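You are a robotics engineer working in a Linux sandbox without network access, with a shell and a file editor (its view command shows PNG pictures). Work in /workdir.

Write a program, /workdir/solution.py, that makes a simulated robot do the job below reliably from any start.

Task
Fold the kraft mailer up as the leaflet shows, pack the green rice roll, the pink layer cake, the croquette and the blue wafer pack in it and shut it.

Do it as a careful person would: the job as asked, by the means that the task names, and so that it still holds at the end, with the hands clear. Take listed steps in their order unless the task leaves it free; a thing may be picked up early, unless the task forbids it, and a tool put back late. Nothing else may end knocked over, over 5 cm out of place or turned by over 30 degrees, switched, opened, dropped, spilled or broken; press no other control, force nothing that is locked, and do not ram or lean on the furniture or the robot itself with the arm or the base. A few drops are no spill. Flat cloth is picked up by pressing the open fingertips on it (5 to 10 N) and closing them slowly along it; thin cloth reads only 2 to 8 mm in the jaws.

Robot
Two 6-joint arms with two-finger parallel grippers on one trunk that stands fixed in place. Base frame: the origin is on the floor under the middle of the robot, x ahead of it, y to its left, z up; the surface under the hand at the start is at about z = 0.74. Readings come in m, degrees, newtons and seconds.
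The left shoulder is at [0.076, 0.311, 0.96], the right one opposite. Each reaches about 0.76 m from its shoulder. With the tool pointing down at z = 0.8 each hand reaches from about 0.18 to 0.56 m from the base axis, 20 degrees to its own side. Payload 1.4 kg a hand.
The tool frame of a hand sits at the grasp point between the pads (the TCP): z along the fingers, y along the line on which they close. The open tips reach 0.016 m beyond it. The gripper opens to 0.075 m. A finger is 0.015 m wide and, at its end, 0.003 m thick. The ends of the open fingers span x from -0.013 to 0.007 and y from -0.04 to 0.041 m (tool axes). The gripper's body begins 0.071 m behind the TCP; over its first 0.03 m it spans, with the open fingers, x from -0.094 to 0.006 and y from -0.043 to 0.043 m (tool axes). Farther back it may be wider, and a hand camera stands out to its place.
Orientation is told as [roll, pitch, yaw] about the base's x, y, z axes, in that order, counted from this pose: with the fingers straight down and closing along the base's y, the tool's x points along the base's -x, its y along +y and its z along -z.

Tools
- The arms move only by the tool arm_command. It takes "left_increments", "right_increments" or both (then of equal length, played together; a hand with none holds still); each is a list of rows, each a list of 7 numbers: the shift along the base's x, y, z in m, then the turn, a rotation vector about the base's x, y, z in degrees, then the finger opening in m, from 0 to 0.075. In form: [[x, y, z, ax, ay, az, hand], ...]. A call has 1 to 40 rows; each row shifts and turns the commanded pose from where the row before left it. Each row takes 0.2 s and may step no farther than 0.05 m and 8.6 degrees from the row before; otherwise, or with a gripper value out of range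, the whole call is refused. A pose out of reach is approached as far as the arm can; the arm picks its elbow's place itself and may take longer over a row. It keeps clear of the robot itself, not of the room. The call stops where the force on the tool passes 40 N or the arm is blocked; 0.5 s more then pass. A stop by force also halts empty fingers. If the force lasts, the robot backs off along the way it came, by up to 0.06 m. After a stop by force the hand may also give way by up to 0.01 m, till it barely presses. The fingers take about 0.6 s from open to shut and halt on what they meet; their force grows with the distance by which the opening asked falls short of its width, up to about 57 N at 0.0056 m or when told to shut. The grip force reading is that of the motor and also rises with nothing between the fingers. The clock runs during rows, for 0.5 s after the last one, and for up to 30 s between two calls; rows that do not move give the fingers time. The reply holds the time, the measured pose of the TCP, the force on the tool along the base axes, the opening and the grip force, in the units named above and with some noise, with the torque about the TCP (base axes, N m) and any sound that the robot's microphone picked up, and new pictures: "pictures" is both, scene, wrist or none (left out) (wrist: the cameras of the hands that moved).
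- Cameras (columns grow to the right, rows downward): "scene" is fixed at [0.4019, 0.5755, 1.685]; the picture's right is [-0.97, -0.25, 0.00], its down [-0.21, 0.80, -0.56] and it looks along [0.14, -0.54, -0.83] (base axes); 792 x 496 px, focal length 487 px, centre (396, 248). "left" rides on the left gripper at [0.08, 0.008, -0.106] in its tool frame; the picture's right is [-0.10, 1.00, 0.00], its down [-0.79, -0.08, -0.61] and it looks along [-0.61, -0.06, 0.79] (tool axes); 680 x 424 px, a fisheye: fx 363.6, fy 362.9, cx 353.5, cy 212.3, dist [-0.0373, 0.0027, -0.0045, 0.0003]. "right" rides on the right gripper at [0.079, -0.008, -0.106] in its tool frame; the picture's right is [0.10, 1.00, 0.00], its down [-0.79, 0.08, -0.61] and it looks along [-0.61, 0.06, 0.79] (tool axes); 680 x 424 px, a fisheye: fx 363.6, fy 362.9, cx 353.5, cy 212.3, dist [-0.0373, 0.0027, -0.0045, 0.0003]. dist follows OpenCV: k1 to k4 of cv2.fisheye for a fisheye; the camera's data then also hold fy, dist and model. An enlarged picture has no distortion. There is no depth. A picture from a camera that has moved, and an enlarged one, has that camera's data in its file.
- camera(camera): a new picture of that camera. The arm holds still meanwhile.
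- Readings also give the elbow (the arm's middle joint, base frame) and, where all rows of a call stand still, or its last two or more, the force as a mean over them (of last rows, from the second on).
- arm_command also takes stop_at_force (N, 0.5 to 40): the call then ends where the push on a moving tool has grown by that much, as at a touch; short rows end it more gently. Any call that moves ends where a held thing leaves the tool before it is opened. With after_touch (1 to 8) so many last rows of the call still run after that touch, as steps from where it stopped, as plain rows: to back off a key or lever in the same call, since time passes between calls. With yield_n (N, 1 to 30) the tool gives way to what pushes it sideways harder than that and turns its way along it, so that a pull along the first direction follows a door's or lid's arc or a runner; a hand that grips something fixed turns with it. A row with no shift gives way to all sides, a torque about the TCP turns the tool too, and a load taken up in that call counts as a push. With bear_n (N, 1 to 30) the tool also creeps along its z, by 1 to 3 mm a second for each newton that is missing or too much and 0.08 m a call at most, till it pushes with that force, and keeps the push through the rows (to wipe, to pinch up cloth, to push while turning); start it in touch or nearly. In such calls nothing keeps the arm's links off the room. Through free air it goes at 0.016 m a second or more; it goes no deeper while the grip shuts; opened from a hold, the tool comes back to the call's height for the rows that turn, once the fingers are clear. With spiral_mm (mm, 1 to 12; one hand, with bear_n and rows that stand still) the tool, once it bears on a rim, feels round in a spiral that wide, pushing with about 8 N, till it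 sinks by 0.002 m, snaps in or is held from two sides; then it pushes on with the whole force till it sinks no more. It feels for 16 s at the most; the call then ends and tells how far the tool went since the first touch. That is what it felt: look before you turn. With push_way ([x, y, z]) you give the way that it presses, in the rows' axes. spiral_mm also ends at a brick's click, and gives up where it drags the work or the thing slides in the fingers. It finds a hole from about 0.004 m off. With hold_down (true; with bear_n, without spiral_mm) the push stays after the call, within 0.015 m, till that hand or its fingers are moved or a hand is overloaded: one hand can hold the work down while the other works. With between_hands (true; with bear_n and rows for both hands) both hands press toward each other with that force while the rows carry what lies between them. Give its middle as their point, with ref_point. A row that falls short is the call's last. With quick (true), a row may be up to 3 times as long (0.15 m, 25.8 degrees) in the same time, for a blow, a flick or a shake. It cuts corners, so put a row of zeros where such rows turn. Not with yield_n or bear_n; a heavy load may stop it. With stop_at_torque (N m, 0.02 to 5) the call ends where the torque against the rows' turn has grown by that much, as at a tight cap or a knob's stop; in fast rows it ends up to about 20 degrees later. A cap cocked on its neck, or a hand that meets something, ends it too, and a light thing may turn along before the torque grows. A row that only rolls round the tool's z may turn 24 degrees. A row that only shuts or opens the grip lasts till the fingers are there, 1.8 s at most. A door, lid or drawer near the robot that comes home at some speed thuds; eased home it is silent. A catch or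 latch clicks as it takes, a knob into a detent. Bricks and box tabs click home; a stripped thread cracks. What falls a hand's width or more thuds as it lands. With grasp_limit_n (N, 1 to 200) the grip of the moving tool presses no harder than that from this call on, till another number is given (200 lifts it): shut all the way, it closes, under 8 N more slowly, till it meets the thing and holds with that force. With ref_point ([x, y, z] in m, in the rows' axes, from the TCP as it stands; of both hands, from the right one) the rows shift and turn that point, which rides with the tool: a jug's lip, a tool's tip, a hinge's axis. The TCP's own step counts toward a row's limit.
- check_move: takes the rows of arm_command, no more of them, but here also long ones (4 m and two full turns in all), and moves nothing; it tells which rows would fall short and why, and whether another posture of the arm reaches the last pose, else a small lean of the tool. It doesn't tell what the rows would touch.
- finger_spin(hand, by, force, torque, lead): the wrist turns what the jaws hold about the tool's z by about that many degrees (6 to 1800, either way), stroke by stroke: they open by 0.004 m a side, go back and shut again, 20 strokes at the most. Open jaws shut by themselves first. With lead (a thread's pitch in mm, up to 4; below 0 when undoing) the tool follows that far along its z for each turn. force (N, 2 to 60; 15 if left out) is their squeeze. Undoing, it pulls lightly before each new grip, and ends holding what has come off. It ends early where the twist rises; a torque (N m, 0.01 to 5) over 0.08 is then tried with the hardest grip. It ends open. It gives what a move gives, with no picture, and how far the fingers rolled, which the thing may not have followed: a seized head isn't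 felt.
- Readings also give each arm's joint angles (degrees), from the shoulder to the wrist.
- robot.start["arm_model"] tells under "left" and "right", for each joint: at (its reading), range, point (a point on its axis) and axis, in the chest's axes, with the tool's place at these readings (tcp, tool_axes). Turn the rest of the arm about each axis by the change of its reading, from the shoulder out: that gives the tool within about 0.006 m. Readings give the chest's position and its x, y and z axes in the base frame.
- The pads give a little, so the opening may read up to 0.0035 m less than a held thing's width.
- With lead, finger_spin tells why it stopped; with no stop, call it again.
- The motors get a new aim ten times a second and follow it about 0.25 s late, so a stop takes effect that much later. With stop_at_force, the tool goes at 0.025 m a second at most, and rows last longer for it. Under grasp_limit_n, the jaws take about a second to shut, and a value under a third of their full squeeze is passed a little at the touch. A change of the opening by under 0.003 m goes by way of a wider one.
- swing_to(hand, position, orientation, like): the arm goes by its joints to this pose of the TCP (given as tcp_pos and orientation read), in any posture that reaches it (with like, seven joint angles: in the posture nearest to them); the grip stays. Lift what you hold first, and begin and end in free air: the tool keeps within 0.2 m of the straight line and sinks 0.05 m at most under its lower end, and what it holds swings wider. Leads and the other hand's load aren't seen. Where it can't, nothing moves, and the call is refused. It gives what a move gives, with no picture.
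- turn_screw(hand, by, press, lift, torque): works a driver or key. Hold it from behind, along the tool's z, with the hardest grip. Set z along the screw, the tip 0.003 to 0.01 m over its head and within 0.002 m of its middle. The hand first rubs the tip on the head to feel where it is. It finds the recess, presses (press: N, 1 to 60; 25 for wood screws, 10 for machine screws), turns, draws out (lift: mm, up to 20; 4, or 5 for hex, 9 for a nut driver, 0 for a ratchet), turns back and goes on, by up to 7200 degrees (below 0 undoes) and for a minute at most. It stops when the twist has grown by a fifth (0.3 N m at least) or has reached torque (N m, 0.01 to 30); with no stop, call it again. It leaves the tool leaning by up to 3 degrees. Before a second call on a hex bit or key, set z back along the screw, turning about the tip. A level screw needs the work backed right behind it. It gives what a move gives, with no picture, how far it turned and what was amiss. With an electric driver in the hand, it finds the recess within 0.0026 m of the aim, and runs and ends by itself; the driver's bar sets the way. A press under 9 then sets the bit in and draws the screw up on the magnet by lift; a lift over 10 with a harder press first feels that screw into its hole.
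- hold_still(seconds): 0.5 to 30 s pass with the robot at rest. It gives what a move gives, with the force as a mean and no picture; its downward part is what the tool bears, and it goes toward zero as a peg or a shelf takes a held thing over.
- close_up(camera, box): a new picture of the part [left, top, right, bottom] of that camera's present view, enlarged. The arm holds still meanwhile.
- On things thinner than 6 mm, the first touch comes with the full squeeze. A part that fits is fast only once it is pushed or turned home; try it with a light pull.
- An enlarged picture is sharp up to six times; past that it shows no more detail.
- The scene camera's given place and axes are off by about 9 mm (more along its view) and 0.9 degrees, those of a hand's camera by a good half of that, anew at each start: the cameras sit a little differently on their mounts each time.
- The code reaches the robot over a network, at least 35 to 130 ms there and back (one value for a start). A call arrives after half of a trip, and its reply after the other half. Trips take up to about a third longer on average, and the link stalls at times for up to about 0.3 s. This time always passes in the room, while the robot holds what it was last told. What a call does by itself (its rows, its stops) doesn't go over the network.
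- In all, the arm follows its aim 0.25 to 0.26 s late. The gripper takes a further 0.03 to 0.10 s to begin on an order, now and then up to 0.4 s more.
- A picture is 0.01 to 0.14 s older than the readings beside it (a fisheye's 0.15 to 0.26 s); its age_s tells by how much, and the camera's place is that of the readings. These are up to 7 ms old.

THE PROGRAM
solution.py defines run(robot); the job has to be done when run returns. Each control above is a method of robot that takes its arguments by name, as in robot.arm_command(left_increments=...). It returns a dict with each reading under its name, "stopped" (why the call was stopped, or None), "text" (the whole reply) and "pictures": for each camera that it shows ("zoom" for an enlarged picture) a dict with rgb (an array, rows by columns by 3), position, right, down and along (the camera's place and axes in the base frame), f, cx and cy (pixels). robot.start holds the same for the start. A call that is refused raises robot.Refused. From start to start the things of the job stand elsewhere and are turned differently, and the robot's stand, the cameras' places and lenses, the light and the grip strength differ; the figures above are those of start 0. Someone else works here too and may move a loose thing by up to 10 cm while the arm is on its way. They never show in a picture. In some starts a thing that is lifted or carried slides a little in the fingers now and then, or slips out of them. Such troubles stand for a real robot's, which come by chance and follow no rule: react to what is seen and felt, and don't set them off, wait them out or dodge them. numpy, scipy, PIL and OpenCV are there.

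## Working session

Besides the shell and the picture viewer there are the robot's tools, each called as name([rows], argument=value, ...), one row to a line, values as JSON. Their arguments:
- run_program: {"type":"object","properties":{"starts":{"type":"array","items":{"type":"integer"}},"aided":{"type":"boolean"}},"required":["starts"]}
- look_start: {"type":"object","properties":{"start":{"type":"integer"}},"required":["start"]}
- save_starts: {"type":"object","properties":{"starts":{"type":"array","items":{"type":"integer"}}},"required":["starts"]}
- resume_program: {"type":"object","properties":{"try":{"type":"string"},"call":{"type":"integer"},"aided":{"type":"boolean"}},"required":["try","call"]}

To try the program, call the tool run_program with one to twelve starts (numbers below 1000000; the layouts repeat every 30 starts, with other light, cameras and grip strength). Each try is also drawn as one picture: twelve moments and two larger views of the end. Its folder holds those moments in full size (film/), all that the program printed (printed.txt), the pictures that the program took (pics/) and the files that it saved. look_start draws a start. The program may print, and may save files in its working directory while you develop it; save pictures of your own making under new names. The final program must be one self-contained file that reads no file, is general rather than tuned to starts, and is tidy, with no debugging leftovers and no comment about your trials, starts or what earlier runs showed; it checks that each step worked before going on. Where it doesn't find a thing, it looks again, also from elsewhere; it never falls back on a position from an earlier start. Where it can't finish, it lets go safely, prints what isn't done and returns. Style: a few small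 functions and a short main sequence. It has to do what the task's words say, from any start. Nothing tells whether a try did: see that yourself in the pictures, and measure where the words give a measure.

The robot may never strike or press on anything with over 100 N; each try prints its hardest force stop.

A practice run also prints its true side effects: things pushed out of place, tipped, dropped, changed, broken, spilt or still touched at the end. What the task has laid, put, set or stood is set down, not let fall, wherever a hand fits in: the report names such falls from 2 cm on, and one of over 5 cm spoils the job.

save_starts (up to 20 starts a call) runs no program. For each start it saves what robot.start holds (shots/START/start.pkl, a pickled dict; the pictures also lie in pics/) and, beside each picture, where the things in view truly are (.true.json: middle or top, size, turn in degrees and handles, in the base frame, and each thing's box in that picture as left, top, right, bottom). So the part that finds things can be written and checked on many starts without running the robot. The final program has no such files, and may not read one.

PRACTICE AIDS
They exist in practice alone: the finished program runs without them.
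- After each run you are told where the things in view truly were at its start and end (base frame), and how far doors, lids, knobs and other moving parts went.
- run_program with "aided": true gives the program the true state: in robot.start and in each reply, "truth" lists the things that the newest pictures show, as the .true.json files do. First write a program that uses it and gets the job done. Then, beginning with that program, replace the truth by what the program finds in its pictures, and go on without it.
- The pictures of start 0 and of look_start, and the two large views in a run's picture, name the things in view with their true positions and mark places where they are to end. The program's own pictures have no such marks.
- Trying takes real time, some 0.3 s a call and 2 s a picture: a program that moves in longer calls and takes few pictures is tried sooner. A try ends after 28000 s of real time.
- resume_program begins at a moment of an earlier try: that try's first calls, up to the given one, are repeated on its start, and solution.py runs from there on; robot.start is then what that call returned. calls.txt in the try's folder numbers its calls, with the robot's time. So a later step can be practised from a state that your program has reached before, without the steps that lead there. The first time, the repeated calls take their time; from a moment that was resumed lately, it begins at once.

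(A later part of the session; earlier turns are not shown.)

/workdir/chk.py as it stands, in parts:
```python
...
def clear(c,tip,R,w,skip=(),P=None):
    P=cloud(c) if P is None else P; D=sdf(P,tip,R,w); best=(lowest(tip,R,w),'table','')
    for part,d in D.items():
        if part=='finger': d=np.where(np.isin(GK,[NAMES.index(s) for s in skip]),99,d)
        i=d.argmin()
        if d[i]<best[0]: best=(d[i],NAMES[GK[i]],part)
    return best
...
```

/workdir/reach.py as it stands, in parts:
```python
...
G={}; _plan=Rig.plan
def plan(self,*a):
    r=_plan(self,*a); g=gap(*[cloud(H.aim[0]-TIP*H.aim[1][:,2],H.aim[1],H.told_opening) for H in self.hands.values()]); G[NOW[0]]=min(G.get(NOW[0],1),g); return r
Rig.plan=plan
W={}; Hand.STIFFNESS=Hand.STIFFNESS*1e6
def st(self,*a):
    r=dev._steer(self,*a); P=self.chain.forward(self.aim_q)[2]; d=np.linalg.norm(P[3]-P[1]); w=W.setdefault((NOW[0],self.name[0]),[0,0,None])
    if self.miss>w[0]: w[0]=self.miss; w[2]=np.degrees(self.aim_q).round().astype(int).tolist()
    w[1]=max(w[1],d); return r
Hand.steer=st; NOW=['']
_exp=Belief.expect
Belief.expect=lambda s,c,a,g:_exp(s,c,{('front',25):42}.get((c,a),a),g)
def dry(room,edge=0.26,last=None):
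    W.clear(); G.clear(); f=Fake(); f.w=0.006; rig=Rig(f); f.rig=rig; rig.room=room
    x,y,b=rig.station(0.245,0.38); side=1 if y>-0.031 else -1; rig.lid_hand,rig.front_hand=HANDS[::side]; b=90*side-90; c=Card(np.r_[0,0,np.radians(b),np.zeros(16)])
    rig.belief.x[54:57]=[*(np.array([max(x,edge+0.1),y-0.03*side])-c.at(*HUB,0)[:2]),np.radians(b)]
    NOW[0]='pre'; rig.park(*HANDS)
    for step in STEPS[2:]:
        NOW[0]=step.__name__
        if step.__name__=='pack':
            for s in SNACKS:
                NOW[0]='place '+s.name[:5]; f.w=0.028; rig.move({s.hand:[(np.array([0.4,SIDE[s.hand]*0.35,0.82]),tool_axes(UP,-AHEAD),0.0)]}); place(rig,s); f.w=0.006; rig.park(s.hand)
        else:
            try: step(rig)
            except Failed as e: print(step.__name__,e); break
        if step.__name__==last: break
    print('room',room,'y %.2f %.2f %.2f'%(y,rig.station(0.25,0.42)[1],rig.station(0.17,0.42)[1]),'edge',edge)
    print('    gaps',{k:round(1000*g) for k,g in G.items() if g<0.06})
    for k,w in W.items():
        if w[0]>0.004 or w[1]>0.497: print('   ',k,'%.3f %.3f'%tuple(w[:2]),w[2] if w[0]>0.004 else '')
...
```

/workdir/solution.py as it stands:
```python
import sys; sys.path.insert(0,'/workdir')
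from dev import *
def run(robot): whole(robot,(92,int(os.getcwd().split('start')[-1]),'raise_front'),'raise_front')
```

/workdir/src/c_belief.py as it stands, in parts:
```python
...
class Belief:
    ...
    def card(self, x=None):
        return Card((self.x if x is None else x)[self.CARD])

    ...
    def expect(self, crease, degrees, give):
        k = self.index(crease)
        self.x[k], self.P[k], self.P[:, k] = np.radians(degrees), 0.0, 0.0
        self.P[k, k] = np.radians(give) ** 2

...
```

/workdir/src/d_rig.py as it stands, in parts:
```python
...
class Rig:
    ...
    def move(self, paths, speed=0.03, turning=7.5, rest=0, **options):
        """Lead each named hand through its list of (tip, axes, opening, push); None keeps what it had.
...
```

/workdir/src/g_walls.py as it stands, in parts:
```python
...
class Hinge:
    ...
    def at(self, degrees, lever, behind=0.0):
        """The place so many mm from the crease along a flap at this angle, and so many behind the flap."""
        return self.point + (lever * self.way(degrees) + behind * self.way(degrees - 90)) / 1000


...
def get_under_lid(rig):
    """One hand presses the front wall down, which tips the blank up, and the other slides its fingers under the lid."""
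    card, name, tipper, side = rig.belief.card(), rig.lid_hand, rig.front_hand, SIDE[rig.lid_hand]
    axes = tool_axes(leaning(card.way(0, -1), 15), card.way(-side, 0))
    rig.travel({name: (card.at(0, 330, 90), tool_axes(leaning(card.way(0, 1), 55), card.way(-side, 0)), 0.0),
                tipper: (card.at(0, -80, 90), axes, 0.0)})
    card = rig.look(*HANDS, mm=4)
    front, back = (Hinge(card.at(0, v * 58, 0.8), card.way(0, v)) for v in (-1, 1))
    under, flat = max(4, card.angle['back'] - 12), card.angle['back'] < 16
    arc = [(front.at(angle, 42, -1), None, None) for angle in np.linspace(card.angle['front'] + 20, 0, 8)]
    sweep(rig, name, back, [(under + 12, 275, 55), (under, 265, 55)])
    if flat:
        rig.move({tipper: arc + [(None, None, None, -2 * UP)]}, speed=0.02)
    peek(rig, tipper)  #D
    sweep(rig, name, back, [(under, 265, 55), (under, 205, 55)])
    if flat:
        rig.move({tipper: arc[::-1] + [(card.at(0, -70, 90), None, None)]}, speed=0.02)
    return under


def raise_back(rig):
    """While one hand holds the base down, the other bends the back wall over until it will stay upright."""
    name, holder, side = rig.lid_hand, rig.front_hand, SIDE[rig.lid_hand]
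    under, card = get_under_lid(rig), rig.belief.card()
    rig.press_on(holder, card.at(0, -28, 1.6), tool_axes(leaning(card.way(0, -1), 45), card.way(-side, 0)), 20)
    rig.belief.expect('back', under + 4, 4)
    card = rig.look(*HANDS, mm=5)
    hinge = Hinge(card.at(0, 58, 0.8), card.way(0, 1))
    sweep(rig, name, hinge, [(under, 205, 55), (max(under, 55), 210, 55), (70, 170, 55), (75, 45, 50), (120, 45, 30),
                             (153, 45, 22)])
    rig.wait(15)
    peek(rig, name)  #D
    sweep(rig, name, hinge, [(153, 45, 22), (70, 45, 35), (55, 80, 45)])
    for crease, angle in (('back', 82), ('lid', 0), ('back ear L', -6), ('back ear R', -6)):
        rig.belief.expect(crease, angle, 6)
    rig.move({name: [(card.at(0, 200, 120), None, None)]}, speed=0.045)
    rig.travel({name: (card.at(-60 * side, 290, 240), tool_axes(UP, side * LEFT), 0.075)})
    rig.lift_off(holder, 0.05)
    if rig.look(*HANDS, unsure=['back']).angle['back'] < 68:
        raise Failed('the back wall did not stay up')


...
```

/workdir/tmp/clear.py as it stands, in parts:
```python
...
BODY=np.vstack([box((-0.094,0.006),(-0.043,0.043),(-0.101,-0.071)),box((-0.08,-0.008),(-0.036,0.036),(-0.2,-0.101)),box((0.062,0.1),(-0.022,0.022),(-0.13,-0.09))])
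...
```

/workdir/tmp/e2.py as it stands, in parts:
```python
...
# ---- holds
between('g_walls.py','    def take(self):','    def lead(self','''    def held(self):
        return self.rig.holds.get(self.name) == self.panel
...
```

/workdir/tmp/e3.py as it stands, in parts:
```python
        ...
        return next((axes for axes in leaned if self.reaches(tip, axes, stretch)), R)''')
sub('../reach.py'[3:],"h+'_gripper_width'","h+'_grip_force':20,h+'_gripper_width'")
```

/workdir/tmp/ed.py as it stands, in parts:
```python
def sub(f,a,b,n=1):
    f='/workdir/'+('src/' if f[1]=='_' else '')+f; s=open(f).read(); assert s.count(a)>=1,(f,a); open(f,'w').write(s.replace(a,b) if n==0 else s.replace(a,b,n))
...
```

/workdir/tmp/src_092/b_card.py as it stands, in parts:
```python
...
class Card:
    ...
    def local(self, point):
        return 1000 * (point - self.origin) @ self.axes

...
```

```bash
cd /workdir/tmp; python - <<'E'
from ed import *
sub('g_walls.py',"""        rig.move({tipper: arc[::-1] + [(card.at(0, -70, 90), None, None)]}, speed=0.02)
""","""        rig.move({tipper: arc[::-1] + [(card.at(0, -70, 90), None, None)]}, speed=0.02)
        rig.belief.expect('front', 30, 5)
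""")
sub('g_walls.py',"    rig.belief.expect('back', under + 4, 4)\n","    rig.belief.expect('back', under + 3, 4)\n    rig.belief.expect('lid', 5, 3)\n")
sub('reach.py',"G[NOW[0]]=min(G.get(NOW[0],1),g); return r","""G[NOW[0]]=min(G.get(NOW[0],1),g)
    if CARDCHECK:
        c=self.belief.card(); P=np.einsum('nij,nj->ni',c.R[DP],DENSE)+c.t[DP]; T=cKDTree(P)
        for h in a[0]:
            H=self.hands[h]; B=H.aim[0]-TIP*H.aim[1][:,2]+BODY@H.aim[1].T; d,i=T.query(B); j=d.argmin(); key=(NOW[0],h[0],NAMES[DP[i[j]]])
            if d[j]<C.get(key,(0.009,))[0]: C[key]=(d[j],(1000*BODY[j]).round().astype(int).tolist(),c.local(H.aim[0]).round().astype(int).tolist())
            if B[:,2].min()-TABLE<C.get((NOW[0],h[0],'table'),(0.02,))[0]: C[NOW[0],h[0],'table']=(B[:,2].min()-TABLE,(1000*BODY[B[:,2].argmin()]).round().astype(int).tolist(),c.local(H.aim[0]).round().astype(int).tolist())
    return r
from clear import BODY,cKDTree
_i=np.argwhere(PANEL_MAP[::8,::8]>=0); DP=PANEL_MAP[::8,::8][_i[:,0],_i[:,1]]; DENSE=np.c_[_i[:,1]*4-300,_i[:,0]*4-300,0*_i[:,0]]/1000; C={}; CARDCHECK=len(sys.argv)>2""")
sub('reach.py',"    for k,w in W.items():","    for k,w in C.items(): print('    card',k,round(1000*w[0]),*w[1:])\n    C.clear()\n    for k,w in W.items():")
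E
cd ..; python reach.py "[(-0.3,0.3)]" 1 2>&1 | cut -c1-200; cat src/j_lid.py
```

```text
room (-0.3, 0.3) y 0.00 0.00 0.00 edge 0.26
    gaps {'raise_back': 47, 'raise_front': 32, 'first_ears': 39, 'second_ears': 39, 'tuck_in': 34, 'shut_lid': 51}
    card ('raise_back', 'r', 'front') 6 [-88, -32, -71] [0, -28, -4]
    card ('turn_round', 'r', 'tuck') 1 [67, -11, -130] [1, 30, 48]
    card ('turn_round', 'r', 'lid') 1 [62, -11, -96] [1, 30, 54]
    card ('raise_front', 'r', 'wing R') 6 [6, -43, -71] [44, 30, -4]
    card ('centre_box', 'r', 'wing R') 3 [-94, -3, -71] [89, 7, 16]


# ---------------------------------------------------------------- the lid

def follow(rig, angles, poses, speed=0.02):
    """Take creases to new angles, with each hand posed by a function of the card."""
    belief = rig.belief
    end = belief.x.copy()
    end[[belief.index(crease) for crease in angles]] = np.radians(list(angles.values()))
    count = 2 + int(np.abs(end - belief.x).max() / np.radians(10))
    cards = [Card(state) for state in np.linspace(belief.x[belief.CARD], end[belief.CARD], count)[1:]]
    rig.move({name: [pose(card) for card in cards] for name, pose in poses.items()}, speed=speed, turning=6)
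    for crease, angle in angles.items():
        belief.expect(crease, angle, 4)
    belief.loosen(3, 1.5)


def lid_hold(rig):
    return Hold(rig, 'right', 'lid', (53, 196, 0.8), (1.43, 1), (-1, 1.43))


def wing_hinge(card):
    lid = card.R[NAMES.index('lid')]
    return Hinge(card.on('lid', 83.3, 196), lid[:, 0], lid[:, 2])


def wing_path(card, hold):
    """The open hand's way round the right wing: one finger folds it flat, the other backs the lid."""
    hinge, axes = wing_hinge(card), hold.pose(card)[1]
    stations = ((-15, 75, 20), (-20, 34, 20), (0, 32, 20), (30, 32, 32), (60, 32, 43), (90, 32, 45), (110, 32, 38),
                (130, 32, 27), (150, 31, 16), (170, 30, 6))
    return [(hinge.at(angle, lever, 2) - hinge.up * gap / 2000, axes, gap / 1000,
             np.interp(angle, [0, 90, 150], [0, 3, 0]) * hinge.way(angle + 90)) for angle, lever, gap in stations]


def fingertip(panel, point, axes, force):
    """A pose function for shut fingertips that push on the outer face of a panel."""
    k = NAMES.index(panel)
    return lambda card: (card.on(panel, *point), axes, 0.0, force * card.R[k][:, 2])


def right_wing(rig):
    """While the left hand steadies the lid, the right one folds its wing flat and pinches wing and lid together."""
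    rig.look(*HANDS, mm=4)
    steady = Hold(rig, 'left', 'lid', (-60, 208), (-1.43, 1), (-1, -1.43), 85)
    steady.take()
    card, hold = rig.look('right'), lid_hold(rig)
    path = wing_path(card, hold)
    rig.travel({'right': (path[0][0] + card.axes @ [0.02, -0.04, 0.03], *path[0][1:3])})
    rig.move({'right': path[:1]})
    rig.move({'right': path[1:]}, speed=0.015)
    rig.move({'right': [(*hold.pose(card), 0.0)]}, rest=3)
    rig.belief.expect('wing R', 172, 1)
    steady.release()


def left_wing(rig):
    """The left hand pushes its wing in, and the right one lowers the lid until that wing is inside the wall."""
    card = rig.look('left')
    axes = tool_axes(slanted(card, 'left', 55, 0), card.way(-1, 0))
    wing = fingertip('wing L', (-121, 192, -5), axes, 2)
    rig.move({'left': [(card.on('wing L', u, v, -12), axes, 0.0) for u, v in ((-175, 200), (-121, 192))]}, speed=0.04)
    follow(rig, {'wing L': 102}, {'left': wing})
    peek(rig, 'left')  #D
    follow(rig, {'lid': 45}, {'left': wing, 'right': rig.riding('right', 'lid')})
    card = rig.belief.card()
    rig.move({'left': [(card.on('wing L', -121, 192, -20), None, None),
                       (card.on('wing L', -121, 192, -60) + UP * 0.05, None, None)]})
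    rig.belief.expect('wing L', 88, 4)


def tuck_in(rig):
    """The left fingertips bend the tuck and keep it bent while the right hand lowers it behind the front wall."""
    belief, k = rig.belief, NAMES.index('tuck')
    card = belief.card()
    axes = tool_axes(slanted(card, 'left', 25, 28), card.way(-1, 0))
    rig.travel({'left': (card.at(-130, -30, 210), axes, 0.0)})
    card = rig.look(*HANDS)
    keep, first, force = rig.riding('right', 'lid'), card.angle['lid'], np.array([0.0, 0.0, 3.0])
    rig.move({'left': [(card.on('tuck', -5, 280, off), axes, 0.0) for off in (-35, -10)]})
    for lid, tuck in [(first, a) for a in range(10, 111, 10)] + [(46, 114), (52, 113), (58, 111), (64, 108), (72, 103)]:
        belief.expect('lid', lid, 3)
        belief.expect('tuck', tuck, 4)
        card = belief.card()
        goal = card.on('tuck', -5, 233.8 + np.interp(tuck if lid < 46 else 118, [80, 118], [47, 36]), -3)
        for _ in range(3):
            push = card.R[k] @ force
            rig.move({'left': [(goal, axes, 0.0, push)], 'right': [(*keep(card), -push * [1, 1, 0.7])]})
            short = (goal - rig.hands['left'].pose()[0]) @ card.R[k] * [0, 1, 1]
            force = np.clip(force + 200 * short, [0, -4, 0], [0, 4, 12])
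            if np.linalg.norm(short) < 0.004:
                break
        if lid >= 46: peek(rig, 'left', force)  #D
    rig.move({'left': [(card.on('tuck', -5, 264, -25), None, None), (card.at(-20, -85, 135), None, None)],
              'right': [(None, None, None)]})
    belief.expect('tuck', 100, 5)


def shut_lid(rig):
    """The left hand takes the lid over, the right one draws out from under it, and the left one presses it shut."""
    card = rig.belief.card()
    axes = tool_axes(slanted(card, 'left', 20, 0), card.way(-1, 0))
    rig.move({'left': [(card.on('lid', -15, 195, -40), axes, 0.0)]})
    card = rig.look('left')
    finger = fingertip('lid', (-15, 195, -2), axes, 3)
    rig.move({'left': [(card.on('lid', -15, 195, -8), axes, 0.0), finger(card)]}, speed=0.01)
    (tip, grip), (across, along, inward) = rig.hands['right'].aim, card.R[NAMES.index('lid')].T
    pivot = tip + 0.03 * across
    rig.move({'right': [(pivot + spin(along, a) @ (tip - pivot) - up * inward, spin(along, a) @ grip, gap) for a, gap, up in
                        ((0, 0.004, 0), (7, 0.009, 0), (14, 0.018, 0.002), (22, 0.032, 0.005))]}, turning=4)
    peek(rig, 'left')  #D
    tip, grip = rig.hands['right'].aim
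    rig.move({'right': [(tip - 0.1 * grip[:, 2], None, None)]}, speed=0.015)
    rig.belief.expect('wing R', 100, 5)
    rig.park('right')
    rig.look('right', mm=8)
    press_lid(rig)


def press_lid(rig):
    """The left fingertips push the lid down onto the walls and hold it there a while."""
    card = rig.belief.card()
    finger = fingertip('lid', (-15, 195, -2), tool_axes(slanted(card, 'left', 20, 0), card.way(-1, 0)), 3)
    follow(rig, {'lid': 90, 'tuck': 88}, {'left': finger})
    rig.move({'left': [(None, None, None, -8 * UP)]})
    rig.wait(6)
    peek(rig, 'left')  #D
    rig.lift_off('left')
    rig.park('left')
    rig.belief.expect('lid', 87, 6)
    if rig.look(*HANDS, 'scene').angle['lid'] < 86:
        raise Failed('the lid did not stay shut')
```

```bash
cd /workdir; cp tmp/stub.py solution.py; cat solution.py; cp -r src tmp/src_097; cat ov.sh
```

```text
import sys; sys.path.insert(0,'/workdir')
from dev import *
def run(robot): whole(robot)
#!/bin/bash
for f in /workdir/runs/$1*/log.txt; do echo $(basename $(dirname $f)) $(grep -E '^==' $f | tail -1) ; grep -E '^RETRY|^FAILED|Error' $f | cut -c1-120 | uniq -c | sed 's/^/   /'; done
```

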